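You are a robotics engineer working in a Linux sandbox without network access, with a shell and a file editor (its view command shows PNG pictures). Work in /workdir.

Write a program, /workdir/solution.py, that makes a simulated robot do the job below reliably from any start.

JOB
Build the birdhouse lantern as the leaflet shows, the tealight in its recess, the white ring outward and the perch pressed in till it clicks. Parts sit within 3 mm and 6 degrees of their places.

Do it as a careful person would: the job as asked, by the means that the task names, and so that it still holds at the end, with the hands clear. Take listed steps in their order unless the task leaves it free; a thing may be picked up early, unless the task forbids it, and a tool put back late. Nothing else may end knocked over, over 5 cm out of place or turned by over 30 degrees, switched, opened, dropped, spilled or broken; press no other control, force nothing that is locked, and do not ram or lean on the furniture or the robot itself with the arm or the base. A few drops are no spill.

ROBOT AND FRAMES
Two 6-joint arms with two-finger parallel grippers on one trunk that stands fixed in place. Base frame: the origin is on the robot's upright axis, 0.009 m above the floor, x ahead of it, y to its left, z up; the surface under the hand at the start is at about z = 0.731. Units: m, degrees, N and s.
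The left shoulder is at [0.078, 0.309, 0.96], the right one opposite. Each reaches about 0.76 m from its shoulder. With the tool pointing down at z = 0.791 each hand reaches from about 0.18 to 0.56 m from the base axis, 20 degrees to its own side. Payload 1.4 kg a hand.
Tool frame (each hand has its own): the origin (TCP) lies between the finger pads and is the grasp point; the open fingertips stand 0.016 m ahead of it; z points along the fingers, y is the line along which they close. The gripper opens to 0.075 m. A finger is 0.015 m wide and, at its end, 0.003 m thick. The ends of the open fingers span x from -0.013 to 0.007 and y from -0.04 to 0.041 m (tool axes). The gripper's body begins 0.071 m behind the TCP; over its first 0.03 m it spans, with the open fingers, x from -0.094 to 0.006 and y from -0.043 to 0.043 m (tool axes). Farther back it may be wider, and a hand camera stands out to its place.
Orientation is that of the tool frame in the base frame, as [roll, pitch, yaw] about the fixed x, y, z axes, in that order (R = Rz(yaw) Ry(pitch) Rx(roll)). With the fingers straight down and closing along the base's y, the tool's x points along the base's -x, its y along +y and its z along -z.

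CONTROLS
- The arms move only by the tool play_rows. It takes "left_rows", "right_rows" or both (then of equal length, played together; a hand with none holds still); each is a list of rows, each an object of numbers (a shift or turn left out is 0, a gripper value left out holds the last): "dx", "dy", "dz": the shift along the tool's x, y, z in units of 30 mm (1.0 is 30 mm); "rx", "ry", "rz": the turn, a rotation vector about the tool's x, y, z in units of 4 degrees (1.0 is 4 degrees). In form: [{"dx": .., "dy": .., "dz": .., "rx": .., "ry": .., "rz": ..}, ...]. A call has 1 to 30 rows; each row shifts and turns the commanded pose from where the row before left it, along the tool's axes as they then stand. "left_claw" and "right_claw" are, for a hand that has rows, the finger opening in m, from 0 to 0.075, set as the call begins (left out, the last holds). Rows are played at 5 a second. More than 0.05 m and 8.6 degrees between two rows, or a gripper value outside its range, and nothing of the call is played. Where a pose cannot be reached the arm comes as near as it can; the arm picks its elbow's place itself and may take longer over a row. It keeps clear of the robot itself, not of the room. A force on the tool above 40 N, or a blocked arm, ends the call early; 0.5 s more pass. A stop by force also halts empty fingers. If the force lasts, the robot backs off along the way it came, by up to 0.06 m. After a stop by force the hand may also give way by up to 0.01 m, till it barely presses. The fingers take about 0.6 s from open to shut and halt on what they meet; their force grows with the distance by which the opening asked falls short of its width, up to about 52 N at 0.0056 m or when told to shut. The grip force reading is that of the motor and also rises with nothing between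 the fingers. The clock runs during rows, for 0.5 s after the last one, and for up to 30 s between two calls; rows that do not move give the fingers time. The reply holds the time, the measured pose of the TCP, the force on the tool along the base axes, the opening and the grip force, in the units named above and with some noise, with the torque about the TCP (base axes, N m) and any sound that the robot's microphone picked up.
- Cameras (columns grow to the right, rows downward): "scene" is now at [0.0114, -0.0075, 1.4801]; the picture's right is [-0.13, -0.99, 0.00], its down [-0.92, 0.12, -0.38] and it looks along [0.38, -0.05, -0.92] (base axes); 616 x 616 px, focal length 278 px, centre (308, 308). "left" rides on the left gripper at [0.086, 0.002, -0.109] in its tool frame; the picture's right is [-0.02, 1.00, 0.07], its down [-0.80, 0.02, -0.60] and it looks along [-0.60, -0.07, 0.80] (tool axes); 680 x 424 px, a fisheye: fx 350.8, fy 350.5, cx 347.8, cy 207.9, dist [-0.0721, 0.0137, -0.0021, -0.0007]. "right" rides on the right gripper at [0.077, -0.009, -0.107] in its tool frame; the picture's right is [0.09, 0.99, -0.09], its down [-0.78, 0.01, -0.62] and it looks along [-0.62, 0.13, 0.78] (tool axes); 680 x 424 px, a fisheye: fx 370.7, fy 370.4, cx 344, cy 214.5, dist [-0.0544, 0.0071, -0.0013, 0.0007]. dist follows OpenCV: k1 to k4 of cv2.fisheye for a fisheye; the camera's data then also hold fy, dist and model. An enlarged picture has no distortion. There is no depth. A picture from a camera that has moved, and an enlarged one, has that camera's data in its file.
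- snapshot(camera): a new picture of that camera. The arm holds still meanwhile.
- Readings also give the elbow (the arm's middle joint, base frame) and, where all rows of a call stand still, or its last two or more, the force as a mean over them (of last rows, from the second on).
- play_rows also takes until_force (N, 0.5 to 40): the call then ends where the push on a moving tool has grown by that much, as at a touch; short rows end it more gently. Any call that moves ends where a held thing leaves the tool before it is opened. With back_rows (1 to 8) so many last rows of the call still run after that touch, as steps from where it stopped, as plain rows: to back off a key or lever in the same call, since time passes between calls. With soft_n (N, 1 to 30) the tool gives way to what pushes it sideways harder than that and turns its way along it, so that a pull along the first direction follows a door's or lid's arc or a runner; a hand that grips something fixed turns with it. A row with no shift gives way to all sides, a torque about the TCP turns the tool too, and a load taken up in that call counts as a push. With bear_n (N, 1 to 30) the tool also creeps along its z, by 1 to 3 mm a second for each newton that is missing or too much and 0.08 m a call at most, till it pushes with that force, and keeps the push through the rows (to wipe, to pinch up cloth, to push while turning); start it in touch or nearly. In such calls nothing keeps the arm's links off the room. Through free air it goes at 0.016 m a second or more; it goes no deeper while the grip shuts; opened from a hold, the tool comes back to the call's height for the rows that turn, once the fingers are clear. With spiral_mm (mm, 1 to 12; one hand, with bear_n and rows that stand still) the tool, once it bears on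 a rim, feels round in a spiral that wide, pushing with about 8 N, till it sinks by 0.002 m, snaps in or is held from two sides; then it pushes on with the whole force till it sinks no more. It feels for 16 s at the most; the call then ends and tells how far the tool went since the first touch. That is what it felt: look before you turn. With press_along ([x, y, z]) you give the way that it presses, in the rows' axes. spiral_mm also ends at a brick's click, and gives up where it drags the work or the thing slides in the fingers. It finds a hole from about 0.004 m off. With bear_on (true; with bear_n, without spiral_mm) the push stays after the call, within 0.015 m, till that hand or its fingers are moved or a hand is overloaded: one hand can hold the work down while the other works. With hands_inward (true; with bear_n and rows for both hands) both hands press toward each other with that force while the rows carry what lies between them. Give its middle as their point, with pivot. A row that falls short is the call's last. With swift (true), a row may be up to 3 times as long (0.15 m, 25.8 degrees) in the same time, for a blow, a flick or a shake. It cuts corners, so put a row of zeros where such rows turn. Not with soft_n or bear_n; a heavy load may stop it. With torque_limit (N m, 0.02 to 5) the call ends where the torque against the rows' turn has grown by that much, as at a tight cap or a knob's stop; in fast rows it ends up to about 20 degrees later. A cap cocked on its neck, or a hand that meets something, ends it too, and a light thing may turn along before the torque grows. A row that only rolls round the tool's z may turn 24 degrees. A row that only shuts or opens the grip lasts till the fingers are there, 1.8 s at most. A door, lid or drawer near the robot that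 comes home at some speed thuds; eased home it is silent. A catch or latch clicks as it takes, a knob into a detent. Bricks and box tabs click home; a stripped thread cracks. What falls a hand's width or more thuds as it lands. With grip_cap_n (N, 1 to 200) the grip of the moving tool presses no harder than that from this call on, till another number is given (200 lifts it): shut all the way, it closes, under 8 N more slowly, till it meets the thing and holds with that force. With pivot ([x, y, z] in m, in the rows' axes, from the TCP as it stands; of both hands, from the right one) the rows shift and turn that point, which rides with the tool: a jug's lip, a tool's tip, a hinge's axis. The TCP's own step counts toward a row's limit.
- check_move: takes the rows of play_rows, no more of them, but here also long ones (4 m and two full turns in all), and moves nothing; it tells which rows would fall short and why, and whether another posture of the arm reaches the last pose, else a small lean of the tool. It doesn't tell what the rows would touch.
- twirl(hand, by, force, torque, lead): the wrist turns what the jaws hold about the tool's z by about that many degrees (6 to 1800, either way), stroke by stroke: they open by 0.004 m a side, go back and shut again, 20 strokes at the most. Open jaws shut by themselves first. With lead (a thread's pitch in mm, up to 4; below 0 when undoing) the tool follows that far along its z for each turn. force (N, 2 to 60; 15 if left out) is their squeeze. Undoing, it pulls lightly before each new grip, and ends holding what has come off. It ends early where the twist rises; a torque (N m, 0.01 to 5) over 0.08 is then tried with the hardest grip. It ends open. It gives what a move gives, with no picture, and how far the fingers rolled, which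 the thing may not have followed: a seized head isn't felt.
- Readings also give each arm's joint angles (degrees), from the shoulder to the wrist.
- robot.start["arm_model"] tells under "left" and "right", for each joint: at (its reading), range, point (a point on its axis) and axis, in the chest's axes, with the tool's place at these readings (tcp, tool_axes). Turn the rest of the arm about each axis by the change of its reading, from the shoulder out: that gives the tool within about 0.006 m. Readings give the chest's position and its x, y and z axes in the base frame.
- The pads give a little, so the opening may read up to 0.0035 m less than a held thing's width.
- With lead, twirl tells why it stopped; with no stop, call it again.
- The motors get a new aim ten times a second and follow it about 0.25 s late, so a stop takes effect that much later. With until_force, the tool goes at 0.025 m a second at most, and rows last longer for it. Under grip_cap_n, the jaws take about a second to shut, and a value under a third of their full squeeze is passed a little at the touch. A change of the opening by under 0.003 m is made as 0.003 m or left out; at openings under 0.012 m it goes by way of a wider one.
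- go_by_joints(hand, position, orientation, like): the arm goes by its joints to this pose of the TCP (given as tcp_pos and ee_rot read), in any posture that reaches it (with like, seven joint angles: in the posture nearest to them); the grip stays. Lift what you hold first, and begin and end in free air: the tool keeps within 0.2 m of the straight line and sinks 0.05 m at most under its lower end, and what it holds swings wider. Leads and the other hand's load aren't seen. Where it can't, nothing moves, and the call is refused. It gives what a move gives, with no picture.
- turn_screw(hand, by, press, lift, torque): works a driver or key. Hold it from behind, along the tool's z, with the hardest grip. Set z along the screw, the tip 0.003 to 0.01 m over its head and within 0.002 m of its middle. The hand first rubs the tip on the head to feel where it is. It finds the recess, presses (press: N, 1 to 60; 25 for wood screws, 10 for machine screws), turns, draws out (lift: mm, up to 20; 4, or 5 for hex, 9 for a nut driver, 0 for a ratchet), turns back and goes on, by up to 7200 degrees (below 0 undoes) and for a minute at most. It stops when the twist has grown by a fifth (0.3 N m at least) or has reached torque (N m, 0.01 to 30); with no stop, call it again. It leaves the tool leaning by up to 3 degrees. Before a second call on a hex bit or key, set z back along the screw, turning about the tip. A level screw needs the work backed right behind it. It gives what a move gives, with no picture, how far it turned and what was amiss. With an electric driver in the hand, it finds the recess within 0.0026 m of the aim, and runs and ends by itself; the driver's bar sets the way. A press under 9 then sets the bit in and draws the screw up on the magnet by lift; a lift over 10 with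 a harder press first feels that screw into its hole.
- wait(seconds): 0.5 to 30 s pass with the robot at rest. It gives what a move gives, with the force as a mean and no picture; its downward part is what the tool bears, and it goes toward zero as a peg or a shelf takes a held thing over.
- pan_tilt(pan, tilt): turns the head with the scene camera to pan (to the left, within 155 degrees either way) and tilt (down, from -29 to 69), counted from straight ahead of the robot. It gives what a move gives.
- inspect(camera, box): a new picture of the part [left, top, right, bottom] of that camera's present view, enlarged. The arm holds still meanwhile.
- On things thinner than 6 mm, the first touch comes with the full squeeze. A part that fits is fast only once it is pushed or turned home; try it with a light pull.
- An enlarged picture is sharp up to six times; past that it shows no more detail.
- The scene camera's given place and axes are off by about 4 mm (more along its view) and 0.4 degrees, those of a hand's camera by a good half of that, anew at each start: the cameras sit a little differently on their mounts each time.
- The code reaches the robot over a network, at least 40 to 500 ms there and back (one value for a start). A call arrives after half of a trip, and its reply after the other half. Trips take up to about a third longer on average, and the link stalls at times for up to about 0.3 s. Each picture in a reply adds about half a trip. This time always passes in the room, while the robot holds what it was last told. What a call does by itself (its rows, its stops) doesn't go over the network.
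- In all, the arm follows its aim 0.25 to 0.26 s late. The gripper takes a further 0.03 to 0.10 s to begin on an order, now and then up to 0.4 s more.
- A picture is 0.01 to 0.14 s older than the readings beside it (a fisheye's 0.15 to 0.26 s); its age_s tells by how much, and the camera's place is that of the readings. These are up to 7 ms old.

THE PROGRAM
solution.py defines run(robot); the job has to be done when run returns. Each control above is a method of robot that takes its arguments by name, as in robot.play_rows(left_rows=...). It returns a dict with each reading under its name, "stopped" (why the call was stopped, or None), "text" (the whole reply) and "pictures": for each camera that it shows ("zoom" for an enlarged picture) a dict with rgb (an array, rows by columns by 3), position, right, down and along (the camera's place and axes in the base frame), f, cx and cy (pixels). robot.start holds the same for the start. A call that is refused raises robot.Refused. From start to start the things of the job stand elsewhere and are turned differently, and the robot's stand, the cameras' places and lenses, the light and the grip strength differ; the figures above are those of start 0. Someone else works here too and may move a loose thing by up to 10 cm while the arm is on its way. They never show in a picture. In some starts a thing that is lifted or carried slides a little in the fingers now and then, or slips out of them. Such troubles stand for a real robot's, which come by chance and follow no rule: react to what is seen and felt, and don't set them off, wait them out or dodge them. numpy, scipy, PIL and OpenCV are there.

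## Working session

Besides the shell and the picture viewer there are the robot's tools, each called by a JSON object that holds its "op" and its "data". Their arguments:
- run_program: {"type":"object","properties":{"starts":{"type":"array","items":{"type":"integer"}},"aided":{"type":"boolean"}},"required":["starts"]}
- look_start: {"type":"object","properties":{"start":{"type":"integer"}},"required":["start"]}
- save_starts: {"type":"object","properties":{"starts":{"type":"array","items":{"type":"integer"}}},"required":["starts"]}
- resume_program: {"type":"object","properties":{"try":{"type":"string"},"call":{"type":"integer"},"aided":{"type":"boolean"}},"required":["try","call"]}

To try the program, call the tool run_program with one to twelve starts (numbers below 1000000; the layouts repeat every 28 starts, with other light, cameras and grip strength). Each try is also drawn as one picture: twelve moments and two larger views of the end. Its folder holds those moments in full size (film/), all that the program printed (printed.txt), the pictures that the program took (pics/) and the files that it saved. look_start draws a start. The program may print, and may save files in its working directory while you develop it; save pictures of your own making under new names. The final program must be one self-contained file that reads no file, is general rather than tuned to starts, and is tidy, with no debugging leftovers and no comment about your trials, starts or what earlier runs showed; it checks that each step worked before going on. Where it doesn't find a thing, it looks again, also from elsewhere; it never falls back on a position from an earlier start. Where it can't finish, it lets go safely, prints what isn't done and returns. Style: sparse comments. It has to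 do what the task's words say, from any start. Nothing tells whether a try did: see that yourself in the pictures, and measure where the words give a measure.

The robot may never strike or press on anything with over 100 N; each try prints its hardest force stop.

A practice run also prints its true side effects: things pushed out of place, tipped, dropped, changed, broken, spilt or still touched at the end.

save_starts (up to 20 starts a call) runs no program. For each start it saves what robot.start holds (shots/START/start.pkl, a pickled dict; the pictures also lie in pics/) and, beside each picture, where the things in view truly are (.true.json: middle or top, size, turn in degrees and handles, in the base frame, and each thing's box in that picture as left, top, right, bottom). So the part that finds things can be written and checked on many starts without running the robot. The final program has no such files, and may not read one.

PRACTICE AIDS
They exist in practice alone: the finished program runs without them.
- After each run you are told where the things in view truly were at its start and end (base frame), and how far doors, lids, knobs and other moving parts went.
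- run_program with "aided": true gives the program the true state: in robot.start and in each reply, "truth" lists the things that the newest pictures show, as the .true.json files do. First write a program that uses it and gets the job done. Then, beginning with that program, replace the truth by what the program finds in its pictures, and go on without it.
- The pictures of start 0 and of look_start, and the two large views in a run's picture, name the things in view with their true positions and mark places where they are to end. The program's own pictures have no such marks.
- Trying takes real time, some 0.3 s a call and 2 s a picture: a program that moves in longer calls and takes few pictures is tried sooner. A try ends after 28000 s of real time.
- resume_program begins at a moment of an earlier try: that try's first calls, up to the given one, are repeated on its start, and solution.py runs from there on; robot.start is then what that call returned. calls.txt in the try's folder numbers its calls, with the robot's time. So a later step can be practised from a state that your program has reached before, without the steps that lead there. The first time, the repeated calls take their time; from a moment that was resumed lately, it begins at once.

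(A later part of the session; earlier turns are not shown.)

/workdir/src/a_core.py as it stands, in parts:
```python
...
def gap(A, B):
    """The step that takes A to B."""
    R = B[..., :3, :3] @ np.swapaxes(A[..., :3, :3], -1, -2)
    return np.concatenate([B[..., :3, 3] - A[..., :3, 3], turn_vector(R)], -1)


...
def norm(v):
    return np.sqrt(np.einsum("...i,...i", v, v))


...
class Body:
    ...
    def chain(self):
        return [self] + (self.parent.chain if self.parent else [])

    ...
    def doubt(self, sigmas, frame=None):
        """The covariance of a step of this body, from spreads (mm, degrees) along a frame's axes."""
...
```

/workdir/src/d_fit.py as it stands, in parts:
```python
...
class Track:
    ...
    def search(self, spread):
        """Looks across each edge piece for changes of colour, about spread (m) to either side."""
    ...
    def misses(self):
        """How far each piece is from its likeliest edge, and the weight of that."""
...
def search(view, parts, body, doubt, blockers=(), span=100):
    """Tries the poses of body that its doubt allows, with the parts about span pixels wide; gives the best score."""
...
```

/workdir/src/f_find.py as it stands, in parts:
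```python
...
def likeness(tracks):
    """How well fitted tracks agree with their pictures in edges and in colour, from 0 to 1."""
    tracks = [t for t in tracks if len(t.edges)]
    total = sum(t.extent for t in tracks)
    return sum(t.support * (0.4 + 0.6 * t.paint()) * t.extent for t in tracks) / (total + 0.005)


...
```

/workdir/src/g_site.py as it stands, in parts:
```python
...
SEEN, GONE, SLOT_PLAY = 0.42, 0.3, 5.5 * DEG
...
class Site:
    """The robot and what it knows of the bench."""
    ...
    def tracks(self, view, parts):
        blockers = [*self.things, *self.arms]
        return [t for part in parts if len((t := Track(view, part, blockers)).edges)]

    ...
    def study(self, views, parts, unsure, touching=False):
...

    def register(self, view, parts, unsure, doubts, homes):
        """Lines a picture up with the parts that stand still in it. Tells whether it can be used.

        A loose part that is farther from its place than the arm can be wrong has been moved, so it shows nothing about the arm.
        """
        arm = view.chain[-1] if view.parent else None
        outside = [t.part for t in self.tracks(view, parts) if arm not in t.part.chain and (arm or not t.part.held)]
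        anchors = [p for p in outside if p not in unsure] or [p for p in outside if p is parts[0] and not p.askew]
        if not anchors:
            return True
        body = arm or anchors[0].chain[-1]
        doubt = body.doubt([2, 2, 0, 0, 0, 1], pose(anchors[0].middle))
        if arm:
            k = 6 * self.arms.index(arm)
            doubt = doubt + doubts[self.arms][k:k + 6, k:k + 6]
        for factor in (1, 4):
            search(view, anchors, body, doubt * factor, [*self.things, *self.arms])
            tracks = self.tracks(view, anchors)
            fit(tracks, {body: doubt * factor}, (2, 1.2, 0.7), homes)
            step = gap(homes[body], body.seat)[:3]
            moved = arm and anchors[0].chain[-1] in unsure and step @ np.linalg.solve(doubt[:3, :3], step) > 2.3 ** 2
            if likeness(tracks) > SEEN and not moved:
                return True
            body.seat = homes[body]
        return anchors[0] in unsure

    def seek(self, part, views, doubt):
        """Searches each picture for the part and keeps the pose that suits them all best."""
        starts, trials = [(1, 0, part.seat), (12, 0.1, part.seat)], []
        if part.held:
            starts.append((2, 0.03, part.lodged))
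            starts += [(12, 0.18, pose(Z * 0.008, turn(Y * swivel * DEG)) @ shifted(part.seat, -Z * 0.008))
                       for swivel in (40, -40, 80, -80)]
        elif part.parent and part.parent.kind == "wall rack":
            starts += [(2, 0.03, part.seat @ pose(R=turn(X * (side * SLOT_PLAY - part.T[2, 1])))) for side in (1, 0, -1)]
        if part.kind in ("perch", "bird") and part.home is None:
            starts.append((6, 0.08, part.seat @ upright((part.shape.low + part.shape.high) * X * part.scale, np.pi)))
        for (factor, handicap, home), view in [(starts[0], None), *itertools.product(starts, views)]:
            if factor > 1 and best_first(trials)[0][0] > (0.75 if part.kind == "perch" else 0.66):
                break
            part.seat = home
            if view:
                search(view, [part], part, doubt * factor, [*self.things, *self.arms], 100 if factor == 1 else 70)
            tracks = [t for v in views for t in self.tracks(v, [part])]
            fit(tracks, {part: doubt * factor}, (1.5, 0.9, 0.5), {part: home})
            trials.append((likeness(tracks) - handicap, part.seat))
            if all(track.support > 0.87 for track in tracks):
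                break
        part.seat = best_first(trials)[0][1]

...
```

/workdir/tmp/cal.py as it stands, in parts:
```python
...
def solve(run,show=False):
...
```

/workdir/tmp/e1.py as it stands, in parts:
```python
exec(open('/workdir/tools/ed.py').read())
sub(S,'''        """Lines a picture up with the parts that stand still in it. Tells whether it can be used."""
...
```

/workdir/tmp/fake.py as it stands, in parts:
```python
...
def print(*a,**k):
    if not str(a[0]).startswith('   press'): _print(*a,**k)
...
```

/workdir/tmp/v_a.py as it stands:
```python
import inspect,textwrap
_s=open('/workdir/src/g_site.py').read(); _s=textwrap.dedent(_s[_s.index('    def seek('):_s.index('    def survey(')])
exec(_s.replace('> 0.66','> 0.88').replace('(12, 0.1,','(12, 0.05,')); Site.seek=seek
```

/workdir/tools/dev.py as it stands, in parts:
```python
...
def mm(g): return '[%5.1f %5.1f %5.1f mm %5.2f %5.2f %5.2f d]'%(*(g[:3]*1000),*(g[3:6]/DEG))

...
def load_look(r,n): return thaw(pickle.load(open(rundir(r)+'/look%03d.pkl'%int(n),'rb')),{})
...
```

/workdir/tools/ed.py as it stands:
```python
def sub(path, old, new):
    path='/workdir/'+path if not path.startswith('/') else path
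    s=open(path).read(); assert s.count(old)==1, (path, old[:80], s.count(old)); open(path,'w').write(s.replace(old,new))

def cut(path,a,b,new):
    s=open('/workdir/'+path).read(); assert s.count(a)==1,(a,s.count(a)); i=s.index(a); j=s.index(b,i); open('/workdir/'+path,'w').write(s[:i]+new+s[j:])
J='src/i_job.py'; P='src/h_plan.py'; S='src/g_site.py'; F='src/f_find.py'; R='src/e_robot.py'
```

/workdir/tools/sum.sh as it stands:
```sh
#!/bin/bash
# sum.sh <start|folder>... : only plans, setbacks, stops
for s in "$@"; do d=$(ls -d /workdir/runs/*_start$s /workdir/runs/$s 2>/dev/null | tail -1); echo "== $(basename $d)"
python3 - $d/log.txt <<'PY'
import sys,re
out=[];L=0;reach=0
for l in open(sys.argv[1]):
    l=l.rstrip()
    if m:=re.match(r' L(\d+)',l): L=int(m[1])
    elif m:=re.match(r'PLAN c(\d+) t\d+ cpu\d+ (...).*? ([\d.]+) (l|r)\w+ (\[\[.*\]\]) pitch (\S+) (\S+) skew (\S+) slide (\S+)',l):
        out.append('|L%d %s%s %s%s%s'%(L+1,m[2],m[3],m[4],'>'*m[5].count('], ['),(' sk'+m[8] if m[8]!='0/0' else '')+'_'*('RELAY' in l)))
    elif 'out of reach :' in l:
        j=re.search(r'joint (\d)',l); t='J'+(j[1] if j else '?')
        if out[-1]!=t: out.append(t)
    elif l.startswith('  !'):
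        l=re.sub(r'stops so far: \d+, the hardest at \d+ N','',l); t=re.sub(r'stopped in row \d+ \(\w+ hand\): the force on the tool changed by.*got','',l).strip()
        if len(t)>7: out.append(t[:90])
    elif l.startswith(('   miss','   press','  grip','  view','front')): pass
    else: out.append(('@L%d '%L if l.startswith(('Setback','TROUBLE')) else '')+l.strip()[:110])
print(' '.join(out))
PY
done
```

{"op": "run_program", "data": {"starts": [516,536,558,547]}}

```text
start 516: the program ran to its end; ended at 815 s after 596 calls; force stops 0; side effects: none; picture: runs/074_start516/film.png
truly, at the start (base frame, m): birdhouse floor middle [0.486, 0.113, 0.752], turned -82.0 degrees; corner post middle [0.264, 0.255, 0.792], turned 97.0 degrees; corner post middle [0.327, 0.263, 0.792], turned 2.0 degrees; corner post middle [0.271, 0.198, 0.792], turned -78.0 degrees; corner post middle [0.334, 0.206, 0.792], turned -173.0 degrees; entrance wall middle [0.56, -0.082, 0.808], turned -73.0 degrees; low wall middle [0.501, -0.1, 0.787], turned 107.0 degrees; low wall middle [0.532, -0.203, 0.787], turned 107.0 degrees; gable wall middle [0.591, -0.185, 0.808], turned -73.0 degrees; roof middle [0.461, 0.318, 0.78], turned -80.0 degrees; wooden bird middle [0.577, 0.251, 0.767], turned 11.0 degrees; battery tealight middle [0.283, 0.045, 0.762], turned -94.0 degrees; perch middle [0.371, 0.024, 0.751], turned -58.0 degrees; post rack middle [0.305, 0.183, 0.752], turned -83.0 degrees; napkin holder middle [0.425, -0.431, 0.758], turned -86.0 degrees; warp roller middle [0.258, 0.466, 0.76], turned 7.0 degrees
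truly, at the end (base frame, m): birdhouse floor middle [0.46, 0.141, 0.752], turned -77.0 degrees; corner post middle [0.432, 0.084, 0.793], turned -167.0 degrees; corner post middle [0.41, 0.178, 0.792], turned 106.0 degrees; corner post middle [0.489, 0.197, 0.792], turned 11.0 degrees; corner post middle [0.511, 0.103, 0.792], turned -75.0 degrees; entrance wall middle [0.421, 0.13, 0.819], turned -78.0 degrees; low wall middle [0.449, 0.188, 0.798], turned -166.0 degrees; low wall middle [0.471, 0.093, 0.798], turned -167.0 degrees; gable wall middle [0.499, 0.149, 0.819], turned -77.0 degrees; roof middle [0.461, 0.14, 0.863], turned -77.0 degrees; wooden bird middle [0.46, 0.144, 0.912], turned -76.0 degrees; battery tealight middle [0.461, 0.14, 0.773], turned 93.0 degrees; perch middle [0.404, 0.127, 0.798], turned -78.0 degrees; warp roller middle [0.258, 0.466, 0.76], turned 7.0 degrees; bead cup middle [0.275, 0.639, 0.755], turned -82.0 degrees; warp roller middle [0.365, 0.487, 0.76], turned 17.0 degrees

start 536: the program ran to its end; ended at 966 s after 706 calls; force stops 0; side effects: none; picture: runs/074_start536/film.png
truly, at the start (base frame, m): birdhouse floor middle [0.352, -0.044, 0.748], turned -166.0 degrees; corner post middle [0.455, 0.263, 0.787], turned 85.0 degrees; corner post middle [0.517, 0.258, 0.787], turned -87.0 degrees; corner post middle [0.451, 0.207, 0.787], turned 1.0 degrees; corner post middle [0.513, 0.202, 0.787], turned 172.0 degrees; entrance wall middle [0.553, -0.152, 0.803], turned -77.0 degrees; low wall middle [0.494, -0.165, 0.783], turned 103.0 degrees; low wall middle [0.517, -0.268, 0.783], turned 103.0 degrees; gable wall middle [0.576, -0.255, 0.803], turned -77.0 degrees; roof middle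 [0.299, 0.188, 0.776], turned -109.0 degrees; wooden bird middle [0.503, -0.007, 0.763], turned -128.0 degrees; battery tealight middle [0.284, -0.22, 0.758], turned 136.0 degrees; perch middle [0.429, -0.234, 0.747], turned -69.0 degrees; warp roller middle [0.28, 0.373, 0.756], turned 14.0 degrees; warp roller middle [0.191, 0.381, 0.756], turned 25.0 degrees; spring comb middle [0.369, 0.376, 0.757], turned -11.0 degrees
truly, at the end (base frame, m): birdhouse floor middle [0.353, -0.043, 0.748], turned -166.0 degrees; corner post middle [0.389, 0.008, 0.788], turned 16.0 degrees; corner post middle [0.408, -0.069, 0.787], turned -77.0 degrees; corner post middle [0.317, -0.093, 0.787], turned -164.0 degrees; entrance wall middle [0.363, -0.081, 0.813], turned 14.0 degrees; low wall middle [0.399, -0.031, 0.793], turned -76.0 degrees; low wall middle [0.307, -0.054, 0.793], turned -76.0 degrees; gable wall middle [0.343, -0.004, 0.814], turned 14.0 degrees; roof middle [0.353, -0.043, 0.857], turned -166.0 degrees; wooden bird middle [0.349, -0.044, 0.905], turned 14.0 degrees; battery tealight middle [0.352, -0.043, 0.768], turned 143.0 degrees; perch middle [0.367, -0.097, 0.793], turned 14.0 degrees; bead cup middle [0.144, 0.518, 0.751], turned -29.0 degrees; thumb nut middle [0.147, 0.642, 0.748], turned -130.0 degrees; warp roller middle [0.191, 0.381, 0.756], turned 25.0 degrees; thumb nut middle [0.171, 0.741, 0.748], turned -81.0 degrees

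start 558: the program ran to its end; ended at 410 s after 105 calls; force stops 0; side effects: none; picture: runs/074_start558/film.png
truly, at the start (base frame, m): birdhouse floor middle [0.341, -0.016, 0.755], turned 88.0 degrees; corner post middle [0.496, 0.281, 0.796], turned 109.0 degrees; corner post middle [0.557, 0.302, 0.796], turned -161.0 degrees; corner post middle [0.515, 0.225, 0.796], turned -166.0 degrees; corner post middle [0.577, 0.246, 0.796], turned -161.0 degrees; entrance wall middle [0.575, -0.2, 0.813], turned -100.0 degrees; low wall middle [0.513, -0.189, 0.791], turned 80.0 degrees; low wall middle [0.494, -0.298, 0.791], turned 80.0 degrees; gable wall middle [0.556, -0.309, 0.813], turned -100.0 degrees; roof middle [0.387, 0.192, 0.784], turned -83.0 degrees; wooden bird middle [0.526, 0.024, 0.771], turned 6.0 degrees; battery tealight middle [0.779, 0.181, 0.765], turned 104.0 degrees; perch middle [0.484, -0.019, 0.754], turned -125.0 degrees; warp roller middle [0.365, 0.462, 0.763], turned -20.0 degrees; napkin holder middle [0.352, -0.495, 0.76], turned -96.0 degrees; warp roller middle [0.447, 0.45, 0.763], turned -11.0 degrees
truly, at the end (base frame, m): birdhouse floor middle [0.341, -0.016, 0.755], turned 88.0 degrees; corner post middle [0.496, 0.281, 0.796], turned 109.0 degrees; corner post middle [0.557, 0.302, 0.796], turned -161.0 degrees; corner post middle [0.515, 0.225, 0.796], turned -166.0 degrees; corner post middle [0.577, 0.246, 0.796], turned -161.0 degrees; entrance wall middle [0.575, -0.2, 0.813], turned -100.0 degrees; low wall middle [0.513, -0.189, 0.791], turned 80.0 degrees; low wall middle [0.494, -0.298, 0.791], turned 80.0 degrees; gable wall middle [0.556, -0.309, 0.813], turned -100.0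 degrees; roof middle [0.387, 0.192, 0.784], turned -83.0 degrees; wooden bird middle [0.526, 0.024, 0.771], turned 6.0 degrees; battery tealight middle [0.773, 0.15, 0.765], turned 135.0 degrees; perch middle [0.484, -0.019, 0.754], turned -125.0 degrees; napkin holder middle [0.352, -0.495, 0.76], turned -96.0 degrees; warp roller middle [0.365, 0.462, 0.763], turned -20.0 degrees; bead cup middle [0.378, 0.621, 0.758], turned -51.0 degrees

start 547: the program ran to its end; ended at 1090 s after 739 calls; force stops 0; side effects: none; picture: runs/074_start547/film.png
truly, at the start (base frame, m): birdhouse floor middle [0.501, -0.071, 0.752], turned -117.0 degrees; corner post middle [0.49, -0.222, 0.797], turned 46.0 degrees; corner post middle [0.534, -0.276, 0.797], turned -141.0 degrees; corner post middle [0.441, -0.263, 0.797], turned 39.0 degrees; corner post middle [0.485, -0.317, 0.797], turned 129.0 degrees; entrance wall middle [0.678, 0.018, 0.815], turned -121.0 degrees; low wall middle [0.681, 0.154, 0.792], turned 59.0 degrees; low wall middle [0.622, 0.051, 0.792], turned 59.0 degrees; gable wall middle [0.739, 0.119, 0.815], turned -121.0 degrees; roof middle [0.553, 0.17, 0.784], turned 60.0 degrees; wooden bird middle [0.324, -0.065, 0.77], turned -152.0 degrees; battery tealight middle [0.579, -0.169, 0.763], turned -142.0 degrees; perch middle [0.377, -0.203, 0.751], turned -118.0 degrees; post rack middle [0.447, -0.303, 0.752], turned -141.0 degrees; napkin holder middle [0.156, -0.411, 0.758], turned -129.0 degrees; bead handle middle [0.369, -0.513, 0.763], turned -27.0 degrees
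truly, at the end (base frame, m): birdhouse floor middle [0.504, -0.073, 0.752], turned -117.0 degrees; corner post middle [0.488, -0.006, 0.797], turned 64.0 degrees; corner post middle [0.519, -0.141, 0.797], turned -115.0 degrees; corner post middle [0.568, -0.047, 0.797], turned -29.0 degrees; corner post middle [0.44, -0.1, 0.797], turned 151.0 degrees; entrance wall middle [0.464, -0.052, 0.826], turned -117.0 degrees; low wall middle [0.528, -0.026, 0.803], turned -28.0 degrees; low wall middle [0.479, -0.12, 0.803], turned -27.0 degrees; gable wall middle [0.543, -0.093, 0.826], turned 63.0 degrees; roof middle [0.503, -0.073, 0.875], turned 63.0 degrees; wooden bird middle [0.505, -0.068, 0.929], turned -117.0 degrees; perch middle [0.447, -0.044, 0.803], turned -117.0 degrees; napkin holder middle [0.156, -0.411, 0.758], turned -129.0 degrees; bead handle middle [0.27, -0.578, 0.763], turned -25.0 degrees; bead handle middle [0.369, -0.513, 0.763], turned -27.0 degrees; leaflet middle [0.297, -0.816, 0.884], turned -120.0 degrees
```

```bash
cd /workdir && bash tools/sum.sh 516 536 547; echo; cut -c1-220 runs/074_start558/log.txt | head -90
```

```text
== 074_start516
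|L1 tea0.1 l |L11 pos0.0 l |L19 pos0.0 l |L27 pos0.0 l |L37 pos0.1 l |L45 low1.4 l |L53 low0.3 r SHOVE c324 floor low l 0.0 (0 -40 22) shoved (5 -35 21) |L63 ent1.2 l sk0/4 |L71 gab3.2 l sk0/-3 SHOVE c435 floor gab l 0.0 (-28 28 0) shoved (-26 25 1) |L81 per6.2 r !c506 heard: snap |L90 roo0.1 l ROOF off -1.0 |L99 bir2.1 l ROOF off -0.6 UNDONE [] END calls 596 scale 0.953 level 0.7392
== 074_start536
|L1 tea0.1 r |L13 pos0.0 l |L21 pos0.0 l |L31 pos0.0 l |L45 pos0.1 l |L53 low0.1 r |L65 low0.2 r |L73 ent0.8 r sk0/3 |L83 gab0.7 r sk0/-3 |L91 per2.7 r !c579 heard: snap |L103 roo0.3 l ROOF off -1.0 |L112 bir6.3 r> ROOF off -0.7 UNDONE [] END calls 706 scale 0.940 level 0.7378
== 074_start547
|L1 tea0.5 r |L9 pos0.0 r |L17 pos0.0 r |L25 pos0.1 r |L34 pos0.2 r |L43 roo1.7 l @L46 Setback: the roof does not sit in the hand as planned |L47 roo0.7 l SHOVE c235 wall rack ent r 2.5 (-78 45 -45) shoved (-70 43 -45) |L51 low0.5 l |L59 low1.6 l sk0/-1 |L67 gab9.0 l> @L70 Setback: the gable wall has shifted |L71 gab6.3 l> SHOVE c458 wall rack ent r 0.9 (-35 20 -21) shoved (-36 21 -20) |L87 ent1.1 r |L95 per2.4 l !c572 heard: snap |L104 roo0.3 r ROOF off -0.5 |L114 bir1.8 r ROOF off 0.9 UNDONE [] END calls 739 scale 1.051 level 0.7490

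DRAG c17 tealight left [-120.    0.] 8N
  grip c19 0.0 mm 43.2 N
 L1 c23 sl tea72 l[0.5 3.9 5.7 | -2.1 -0.5 0.5] r[0.3 3.6 0.5 | 0.0 0.0 0.2] tea[0.6 0.0 -0.8 | 0.0 -0.0 -1.2]
 L2 c28 sl tea69 tea[0.4 0.3 0.0 | 0.0 -0.0 -1.7]
 L3 c38 sl tea51 tea[9.7 -12.0 -0.1 | -0.0 -0.0 -0.3]
  !c39 left hand out of reach, : row 2 (row 2: the arm is stretched; short by 0.006 m and 1.0 degrees)
  !c40 left hand out of reach, : row 1 (row 1: the arm is stretched; short by 0.004 m and 0.0 degrees)
  !c41 left hand out of reach, : row 1 (row 1: the arm is stretched; short by 0.004 m and 0.0 degrees)
 L4 c42 s tea68 tea[-5.2 -4.6 -0.0 | -0.0 -0.0 -1.4]
 L5 c49 s tea75 tea[-10.3 -14.9 -0.0 | 0.0 -0.0 -0.3]
 L6 c52   tea[0.0 0.0 0.0 | 0.0 0.0 0.0]
Setback: the tealight is not where it was
HUNT c62 tealight / 47 72 None [ 637. -282.  758.] lean 84 askew 15s
Setback: there is no way to take the tealight to its place
HUNT c71 tealight / 46 63 60 72 None [ 637. -282.  758.] lean 84 askew 22s
Setback: there is no way to take the tealight to its place
HUNT c102 tealight / 48 63 79 59 58 50 47 47 29 17 12 6 / 64 0 0 62 30 49 31 3 / 74 0 0 67 62 54 40 60 / 0 11 9 37 10 19 3 / 0 11 11 57 54 45 37 33 6 / 0 0 0 10 3 / 43 0 0 73 30 / 0 0 0 16 / 0 0 0 18 / 0 0 0 45 18 19 / 0
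Setback: there is no way to take the tealight to its place
TROUBLE there is no way to take the tealight to its place
UNDONE ['tealight', 'post', 'low wall', 'entrance wall', 'gable wall', 'perch', 'roof', 'bird']
END calls 105 scale 0.997 level 0.7392
```

View /workdir/runs/074_start558/film.png

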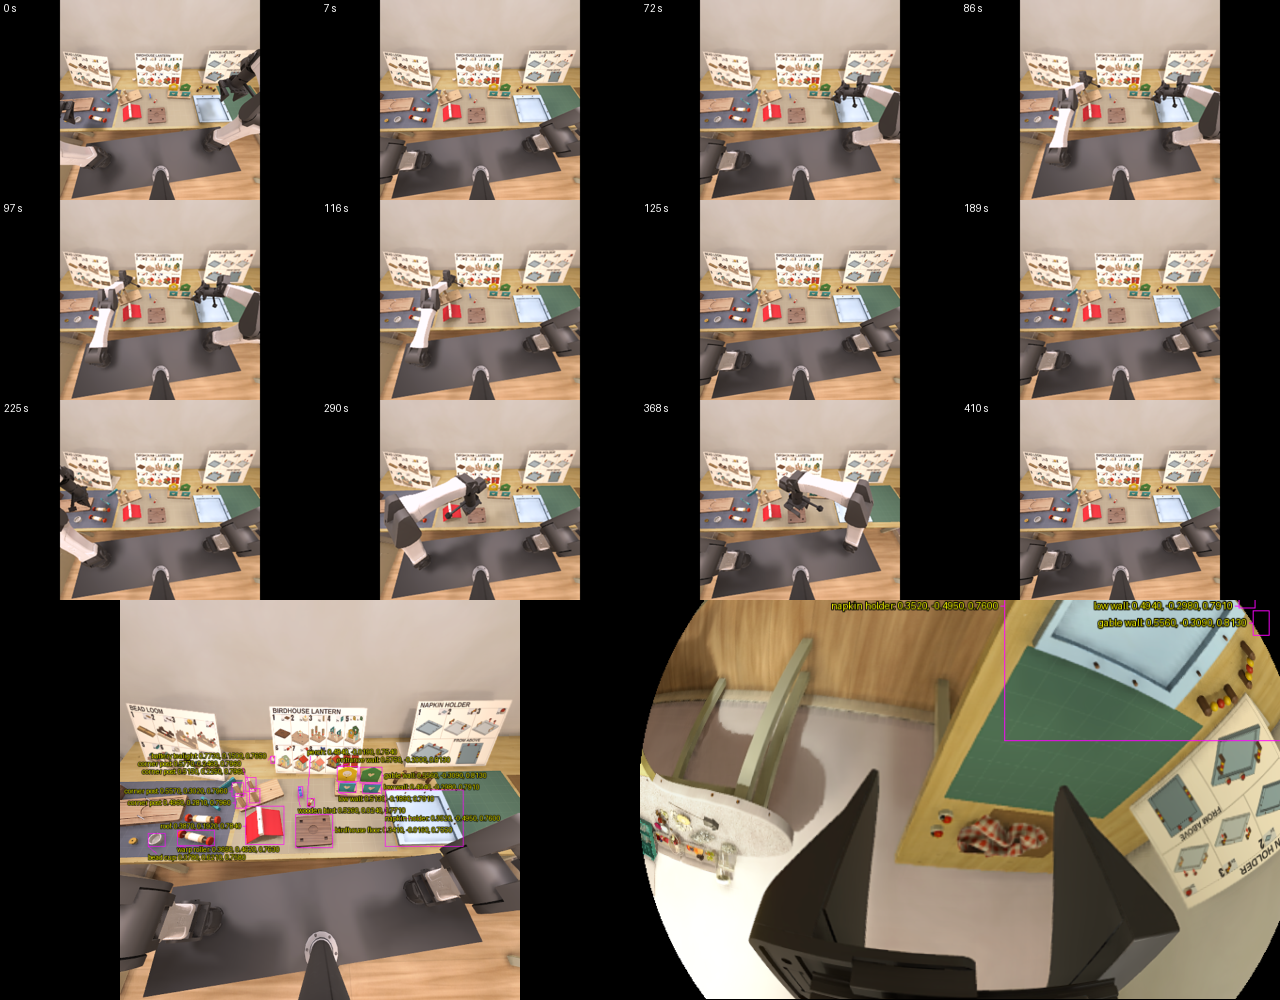

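```bash
cd /workdir && cat tools/look.py | head -40; python3 tools/look.py 074_start558 1 2 3 4 5; grep -n "def drag" -A62 src/h_plan.py
```

```text
"look.py run(start no. or folder) n... [raw] [big] [full] : replays looks with the present code"
import os; os.path.exists("/workdir/tmp/a.png") and os.remove("/workdir/tmp/a.png")
exec(open('/workdir/tools/dev.py').read())
ims=[]; A=sys.argv[2:]; size=800 if 'big' in A else 520
for n in [a for a in A if a.isdigit()]:
    job,(views,parts,unsure,*more)=load_look(sys.argv[1],n); s=job.site
    r=s.study(views,parts,unsure,*more) if 'raw' not in A else {}
    print(n,' '.join('%s%.0f'%(short(p),q*100) for p,q in r.items()))
    for v in views:
        ts=s.tracks(v,parts)
        for t in ts: t.search(0.0003); t.misses()
        print('   ',v.chain[-1].hand[0] if v.parent else 's',' '.join('%s %.0f/%.0f/%.0f'%(short(t.part),t.support*100,t.paint()*100,t.extent*1000) for t in ts))
        ims.append(overlay(v,[] if 'bare' in A else parts,[*s.things,*s.arms],size=size,crop=False if 'full' in A else (unsure if 'near' in A else parts),pad=40))
mont(ims,'/workdir/tmp/a.png',min(len(ims),2 if size>600 else 3))
1 tea72
    s tea 86/75/146
    l tea 75/75/170
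2 tea69
    s tea 84/75/197
    l tea 21/75/129
3 tea52
    s tea 63/75/184
    l tea 18/75/70
4 tea69
    s tea 84/75/163
5 tea75
    s tea 94/75/78
407:    def drag(self, part, shift, rather_on_top):
408-        """The cost of sliding a part with the shut fingers, the arm, its first pose and the force to press with."""
409-        options, others, turns = [], [thing for thing in self.site.things if thing is not part], drag_attitudes()
410-        for arm, on_top in itertools.product(self.site.arms, (False, True)):
411-            points, _ = self.purchase(part, unit(shift), turns, on_top)
412-            R = turns[joint_room(arm.hand, pose(points - turns[:, :, 2] * FINGERTIP, turns)) > 0]
413-            R = R[::len(R) // 1500 + 1]
414-            points, extra = self.purchase(part, unit(shift), R, on_top)
415-            costs, T = self.touches(arm, R, points, -Z, self.site.things)
416-            costs += extra + 3 * (on_top != rather_on_top)
417-            if len(k := cheapest(costs, 150)):
418-                costs, T = costs[k], T[k]
419-                lenses = apply(T, arm.lens.seat[:3, 3])
420-                costs += 6 * np.any([thing.hides(part.middle + 0 * lenses, lenses) for thing in others], 0)
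421-                for share in (0, 0.3, 0.6, 1):
422-                    free, pressed = (shifted(swept(arm.hand, T, share * shift, sag), Z * 0.004) for sag in (0, 4 * DEG * on_top))
423-                    gaps, radii = self.gaps(arm, pressed, 0, others)
424-                    costs += self.cost(arm, [free], 0, others) / 10 + np.maximum(2 - 200 * gaps[:, radii > 0.005].min(1), 0)
425-                options.append((costs.min(), arm, T[costs.argmin()], 8 if on_top else 0))
426-        return min(options, key=lambda option: option[0], default=(np.inf, None, None, 0))
427-
428-    def astray(self, rack):
429-        step = gap(self.site.first_places[rack].T, rack.T)
430-        return abs(step[5]) > MOST_RACK_TURN or norm(step[:3]) > MOST_RACK_SHIFT
431-
432-    def strain(self, part):
433-        """The cost of picking a part up, which is higher where few grasps will do."""
434-        costs = np.sort([self.picks(arm, part, plain_grasps(part.kind, part.scale))[0] for arm in self.site.arms], None)
435-        return min(np.minimum(costs[:4], costs[0] + 8).mean(), STUCK_COST)
436-
437-    def burden(self, rack, kind, limit):
438-        """The cost of emptying a rack, parts of that kind first, as far as it is under the limit.
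439-
440-        A rack that is far from its first place should go back while there is still a part to grip it by.
441-        """
442-        parts = sorted((part for part in self.site.parts if part.parent is rack), key=lambda part: -part.origin[0])
443-        total = self.astray(rack) * ASTRAY_COST * (1 if parts[1:] else 3)
444-        for part in parts:
445-            if total < limit:
446-                total += self.strain(part) * (1 if part.kind == kind else 0.7)
447-        return total
448-
449-    def handles(self, root):
450-        """Plans for gripping the posts and walls that stand in a thing, in groups."""
451-        for part, arm in itertools.product(self.site.riders(root), self.site.arms):
452-            if part.kind in ("post", *WALLS):
453-                grasps = plain_grasps(part.kind, part.scale)
454-                costs, skews = self.picks(arm, part, grasps)
455-                if len(best := cheapest(costs, 60)):
456-                    yield [Plan(costs[k] + 2 * (part.kind == "post"), part, grasps, arm, [k], (), skews[k]) for k in best]
457-
458-    def best_handle(self, root, way, handles):
459-        """The plan for taking the root along the way by the best of the handles."""
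460-        best, home = Plan(np.inf, root), root.seat
461-        for plans in handles:
462-            part, grasps, k = plans[0].part, plans[0].grasps, [plan.holds[0] for plan in plans]
463-            costs = np.array([plan.cost for plan in plans])
464-            for root.seat in way[2::2]:
465-                stations = self.approach(part.T @ grasps.T[k])[::2]
466-                costs += self.cost(plans[0].arm, stations, grasps.openings[k], self.site.things) / 2
467-            root.seat = home
468-            if costs.min() < best.cost:
469-                best = dataclasses.replace(plans[costs.argmin()], cost=costs.min(), seat=root.at(way[-1]))
--
590:def drag_attitudes():
591-    return attitudes(*np.random.default_rng(0).uniform((-90, 20, 0), (90, 80, 360), (100000, 3)).T)
592-
593-
594-@functools.cache
595-def meeting_poses(hand):
596-    """Tool poses at which this hand can offer a part to the other."""
597-    side = SIDE[hand]
598-    options = grid((0.32, 0.4), [0], (0.96, 1.03), np.arange(20, 140, 20) * -side, range(-20, 61, 20), range(0, 360, 30))
599-    T = pose(options[:, :3], attitudes(*options[:, 3:].T))
600-    return T[(posture_cost(hand, T) < 0.5) & (apply(T, -WRIST_TO_TCP)[:, 1] * side > 0.07)]
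601-
602-
603-def joint_path(hand, postures):
604-    """Tool poses along straight lines between the postures, no farther apart than a row may be."""
605-    path = [tool_at(hand, postures[:1])]
606-    for a, b in zip(postures, postures[1:]):
607-        poses = tool_at(hand, np.linspace(a, b, 13))
608-        steps = gap(poses[:-1], poses[1:]) * 12
609-        count = int(np.ceil(max(norm(steps[:, :3]).max() / 0.04, norm(steps[:, 3:]).max() / (7.5 * DEG)) - 1e-6))
610-        if count:
611-            path.append(tool_at(hand, np.linspace(a, b, count + 1)[1:]))
612-    return np.concatenate(path + [tool_at(hand, postures[-1:])])
```

View /workdir/tmp/a.png

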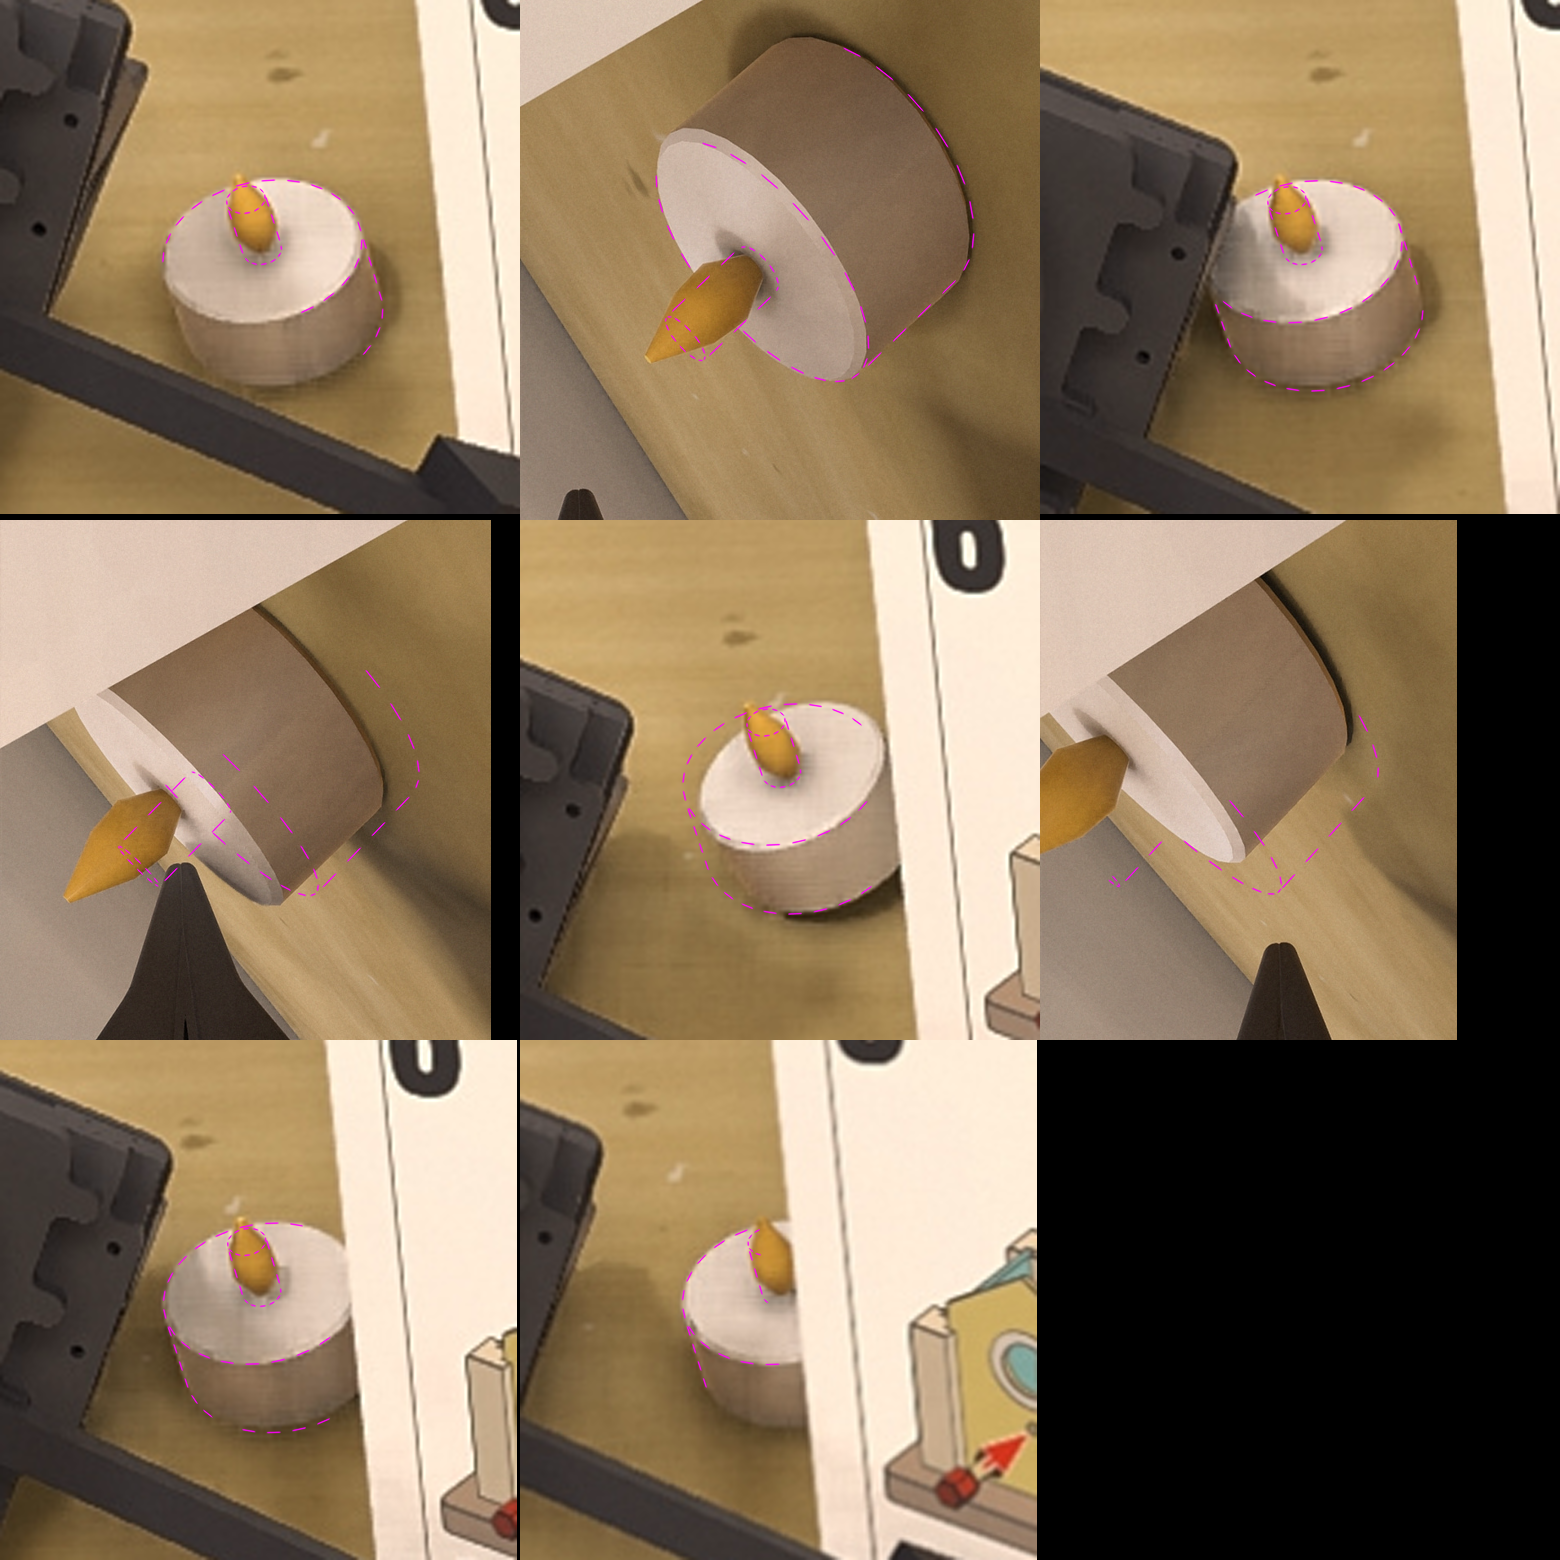

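```bash
cd /workdir && cat tools/dev.py | head -50; cat > tmp/g1.py <<'EOF'
exec(open('/workdir/tools/dev.py').read())
import inspect as I, textwrap
src=open('/workdir/src/g_site.py').read(); i=src.index('    def register'); j=src.index('    def seek')
code=textwrap.dedent(src[i:j]).replace("        if likeness(tracks) > SEEN and not moved:","        print('   reg',bool(arm),factor,(step*1000).round(1),round(np.sqrt(step @ np.linalg.solve(doubt[:3, :3], step)),1),round(likeness(tracks),2)); moved=False\n        if likeness(tracks) > SEEN and not moved:")
exec(code); Site.register=register
for n in (1,2,3):
    job,(views,parts,unsure,*more)=load_look('074_start558',n); s=job.site
    T=s.arms[0].T
    r=s.study(views,parts,unsure,*more); print(n,list(r.values()),mm(gap(T,s.arms[0].T)))
    for v in views:
        ts=s.tracks(v,parts)
        for t in ts: t.search(0.0003); t.misses(); print('  ',t.support)
EOF
python3 tmp/g1.py
```

```text
import os
os.environ['OPENBLAS_NUM_THREADS']='1'
import sys,glob,pickle,json,os,time
sys.path.insert(0,'/workdir/tools')
from mont import mont
for _f in sorted(glob.glob('/workdir/src/*.py')): exec(compile(open(_f).read(),_f,'exec'))
np.set_printoptions(precision=4,suppress=True,linewidth=200)
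def tool_of(r,h):
    return pose(r[h+'_tcp_pos'],Rotation.from_euler('xyz',r[h+'_ee_rot'],degrees=True).as_matrix())
def loadpic(path):
    d=json.load(open(path.replace('.png','.json'))); d['rgb']=cv2.imread(path)[:,:,::-1].copy(); return d
def rectify(view,T,xr,yr,ppm=5,scale=1.0,grid=10):
    "plane z=0 of T; ranges in nominal mm"
    xs=np.arange(xr[0],xr[1],1/ppm); ys=np.arange(yr[1],yr[0],-1/ppm)
    A,B=np.meshgrid(xs,ys); P=np.stack([A,B,0*A],-1)*scale/1000
    uv=view.project(P@T[:3,:3].T+T[:3,3]).astype('f4')
    im=cv2.remap(view.rgb[:,:,::-1].copy(),uv,None,cv2.INTER_CUBIC); ov=im.copy()
    if grid:
        for x in range(int(np.ceil(xr[0]/grid))*grid,int(xr[1]),grid):
            u=int((x-xr[0])*ppm); cv2.line(ov,(u,0),(u,9999),(255,0,0),1); cv2.putText(ov,str(x),(u+1,12),0,0.4,(255,0,0),1); cv2.putText(im,str(x),(u+1,12),0,0.4,(255,0,0),1)
        for y in range(int(np.ceil(yr[0]/grid))*grid,int(yr[1]),grid):
            v=int((yr[1]-y)*ppm); cv2.line(ov,(0,v),(9999,v),(255,0,0),1); cv2.putText(ov,str(y),(1,v-2),0,0.4,(255,0,0),1); cv2.putText(im,str(y),(1,v-2),0,0.4,(255,0,0),1)
    return cv2.addWeighted(im,0.7,ov,0.3,0)
def overlay(view,parts,blockers=(),zoom=2,crop=False,pad=20,size=None,col=(255,0,255)):
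    im=view.rgb[:,:,::-1]; lo=np.zeros(2,int)
    if crop:
        uv=view.project(np.concatenate([p.corners for p in (parts if crop is True else crop)]))
        lo=np.clip(uv.min(0)-pad,0,view.size-8).astype(int); hi=np.maximum(np.clip(uv.max(0)+pad,0,view.size).astype(int),lo+8); im=im[lo[1]:hi[1],lo[0]:hi[0]]
    if size: zoom=size/max(im.shape[:2])
    im=cv2.resize(np.ascontiguousarray(im),None,fx=zoom,fy=zoom,interpolation=cv2.INTER_CUBIC)
    for p in parts:
        t=Track(view,p,list(parts)+list(blockers))
        if not len(t.edges): continue
        uv,half,n=t.image_edges()
        for a,h in zip(uv,half):
            q=[tuple(int(v) for v in np.round(((a+sg*0.5*h-lo+0.5)*zoom-0.5)*16)) for sg in (1,-1)]
            cv2.line(im,q[0],q[1],col,1,cv2.LINE_AA,4)
    return im
def mm(g): return '[%5.1f %5.1f %5.1f mm %5.2f %5.2f %5.2f d]'%(*(g[:3]*1000),*(g[3:6]/DEG))

def truth_parts(s):
    T=json.load(open(f'/workdir/shots/{s%28}/pics/000_scene.true.json'))['things']
    g=lambda n:[t for t in T if t['name']==n]
    f=g('birdhouse floor')[0]; sc=(f['size'][0]/0.150+f['size'][1]/0.134)/2; z0=f['foot_top_z'][0]
    P={}
    def add(key,shape,c,z,yaw,off=(0,0,0)): P[key]=Part(shape,upright([c[0],c[1],z0+z*sc],yaw*DEG)@pose(np.array(off)*sc),sc)
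    add('floor','floor',f['centre'],0,f['yaw'])
    ps=g('corner post'); c=np.array([p['centre'] for p in ps]); d=(c[2]+c[3]-c[0]-c[1])
    add('post rack','post rack',c.mean(0),0,np.arctan2(d[1],d[0])/DEG,(0.05,0,0))
    for i,p in enumerate(ps): add(f'post {i}','post',p['centre'],0.016,p['yaw']+180)
   reg False 1 [-0.3 -0.2 -0. ] 0.2 0.76
   reg True 1 [0.1 3.8 6.3] 0.5 0.79
1 [np.float64(0.7245816667272309)] [0.5 3.8 5.7 | -2.1 -0.6 0.5]
   0.859051079564455
   0.7481855126438512
   reg False 1 [ 0.   0.2 -0. ] 0.1 0.76
   reg True 1 [-4.   1.8 -3.4] 3.5 0.69
2 [np.float64(0.6987953554075117)] [-4.4 1.1 -2.3 | -0.3 0.4 0.3]
   0.8429661624766399
   0.7082357087627156
   reg False 1 [ 3.7 -4.9  0. ] 3.0 0.32
   reg False 4 [  8.9 -12.    0. ] 7.5 0.57
   reg True 1 [-0.5  6.7 -1.1] 2.6 0.73
3 [np.float64(0.5609520788037801)] [0.4 6.1 -0.9 | 0.6 0.2 1.5]
   0.6067178583479691
   0.756087845771577
```

```bash
cd /workdir && cat > tmp/e2.py <<'EOF'
exec(open('/workdir/tools/ed.py').read())
sub(S,'''        A loose part that is farther from its place than the arm can be wrong has been moved, so it shows nothing about the arm.
''','''        If a loose part is far off and the scene camera has not just found it, the part has moved rather than the arm.
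''')
sub(S,'''        for factor in (1, 4):
            search(view, anchors''','''        unproven = arm and anchors[0].chain[-1] in unsure and anchors[0].seat is homes[anchors[0]]
        for factor in (1, 4):
            search(view, anchors''')
sub(S,'''            step = gap(homes[body], body.seat)[:3]
            moved = arm and anchors[0].chain[-1] in unsure and step @ np.linalg.solve(doubt[:3, :3], step) > 2.3 ** 2
            if likeness(tracks) > SEEN and not moved:
''','''            if likeness(tracks) > SEEN and not (unproven and norm(gap(homes[body], body.seat)[:3]) > 0.018):
''')
EOF
python3 tmp/e2.py; python3 tools/look.py 074_start558 2 3; sed -n '/def register/,/def seek/p' src/g_site.py; ls runs/073_start516 runs/073_start516/pics | head -20; grep -n "def purchase" -A25 src/h_plan.py
```

```text
2 tea70
    s tea 84/75/194
    l tea 71/75/128
3 tea56
    s tea 61/75/184
    l tea 76/76/80
    def register(self, view, parts, unsure, doubts, homes):
        """Lines a picture up with the parts that stand still in it. Tells whether it can be used.

        If a loose part is far off and the scene camera has not just found it, the part has moved rather than the arm.
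        """
        arm = view.chain[-1] if view.parent else None
        outside = [t.part for t in self.tracks(view, parts) if arm not in t.part.chain and (arm or not t.part.held)]
        anchors = [p for p in outside if p not in unsure] or [p for p in outside if p is parts[0] and not p.askew]
        if not anchors:
            return True
        body = arm or anchors[0].chain[-1]
        doubt = body.doubt([2, 2, 0, 0, 0, 1], pose(anchors[0].middle))
        if arm:
            k = 6 * self.arms.index(arm)
            doubt = doubt + doubts[self.arms][k:k + 6, k:k + 6]
        unproven = arm and anchors[0].chain[-1] in unsure and anchors[0].seat is homes[anchors[0]]
        for factor in (1, 4):
            search(view, anchors, body, doubt * factor, [*self.things, *self.arms])
            tracks = self.tracks(view, anchors)
            fit(tracks, {body: doubt * factor}, (2, 1.2, 0.7), homes)
            if likeness(tracks) > SEEN and not (unproven and norm(gap(homes[body], body.seat)[:3]) > 0.018):
                return True
            body.seat = homes[body]
        return anchors[0] in unsure

    def seek(self, part, views, doubt):
runs/073_start516:
pics
printed.txt
solution.py

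runs/073_start516/pics:
000_left.json
000_left.png
000_right.json
000_right.png
000_scene.json
000_scene.png
004_scene.json
004_scene.png
005_zoom.json
005_zoom.png
006_zoom.json
006_zoom.png
007_zoom.json
007_zoom.png
392:    def purchase(self, part, way, R, on_top):
393-        """Where fingertips in these attitudes touch down to slide a part that way, and the cost of that.
394-
395-        The tealight is pressed beside and beyond its flame, since it tips if pressed near its leading edge.
396-        """
397-        if not on_top:
398-            line = np.linspace(part.middle, part.middle - 0.12 * way, 61)
399-            return np.r_[line[part.distance(line) < 0.009][-1, :2], self.site.level], 0
400-        if part.kind == "tealight":
401-            heading = unit(R[:, :, 2] * (1, 1, 0))
402-            out = unit(heading - np.cross(Z, heading) * np.sign(R[:, 2, 1:2]))
403-            return part.place(Z * 0.0186) + 0.012 * out, 2 * shortfall(-out @ way, 0.2, 1)
404-        points = part.place(part.shape.points)
405-        return points[(points[:, 2] - 0.1 * norm(points - part.middle + 0.006 * way)).argmax()], 0
406-
407-    def drag(self, part, shift, rather_on_top):
408-        """The cost of sliding a part with the shut fingers, the arm, its first pose and the force to press with."""
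409-        options, others, turns = [], [thing for thing in self.site.things if thing is not part], drag_attitudes()
410-        for arm, on_top in itertools.product(self.site.arms, (False, True)):
411-            points, _ = self.purchase(part, unit(shift), turns, on_top)
412-            R = turns[joint_room(arm.hand, pose(points - turns[:, :, 2] * FINGERTIP, turns)) > 0]
413-            R = R[::len(R) // 1500 + 1]
414-            points, extra = self.purchase(part, unit(shift), R, on_top)
415-            costs, T = self.touches(arm, R, points, -Z, self.site.things)
416-            costs += extra + 3 * (on_top != rather_on_top)
417-            if len(k := cheapest(costs, 150)):
```

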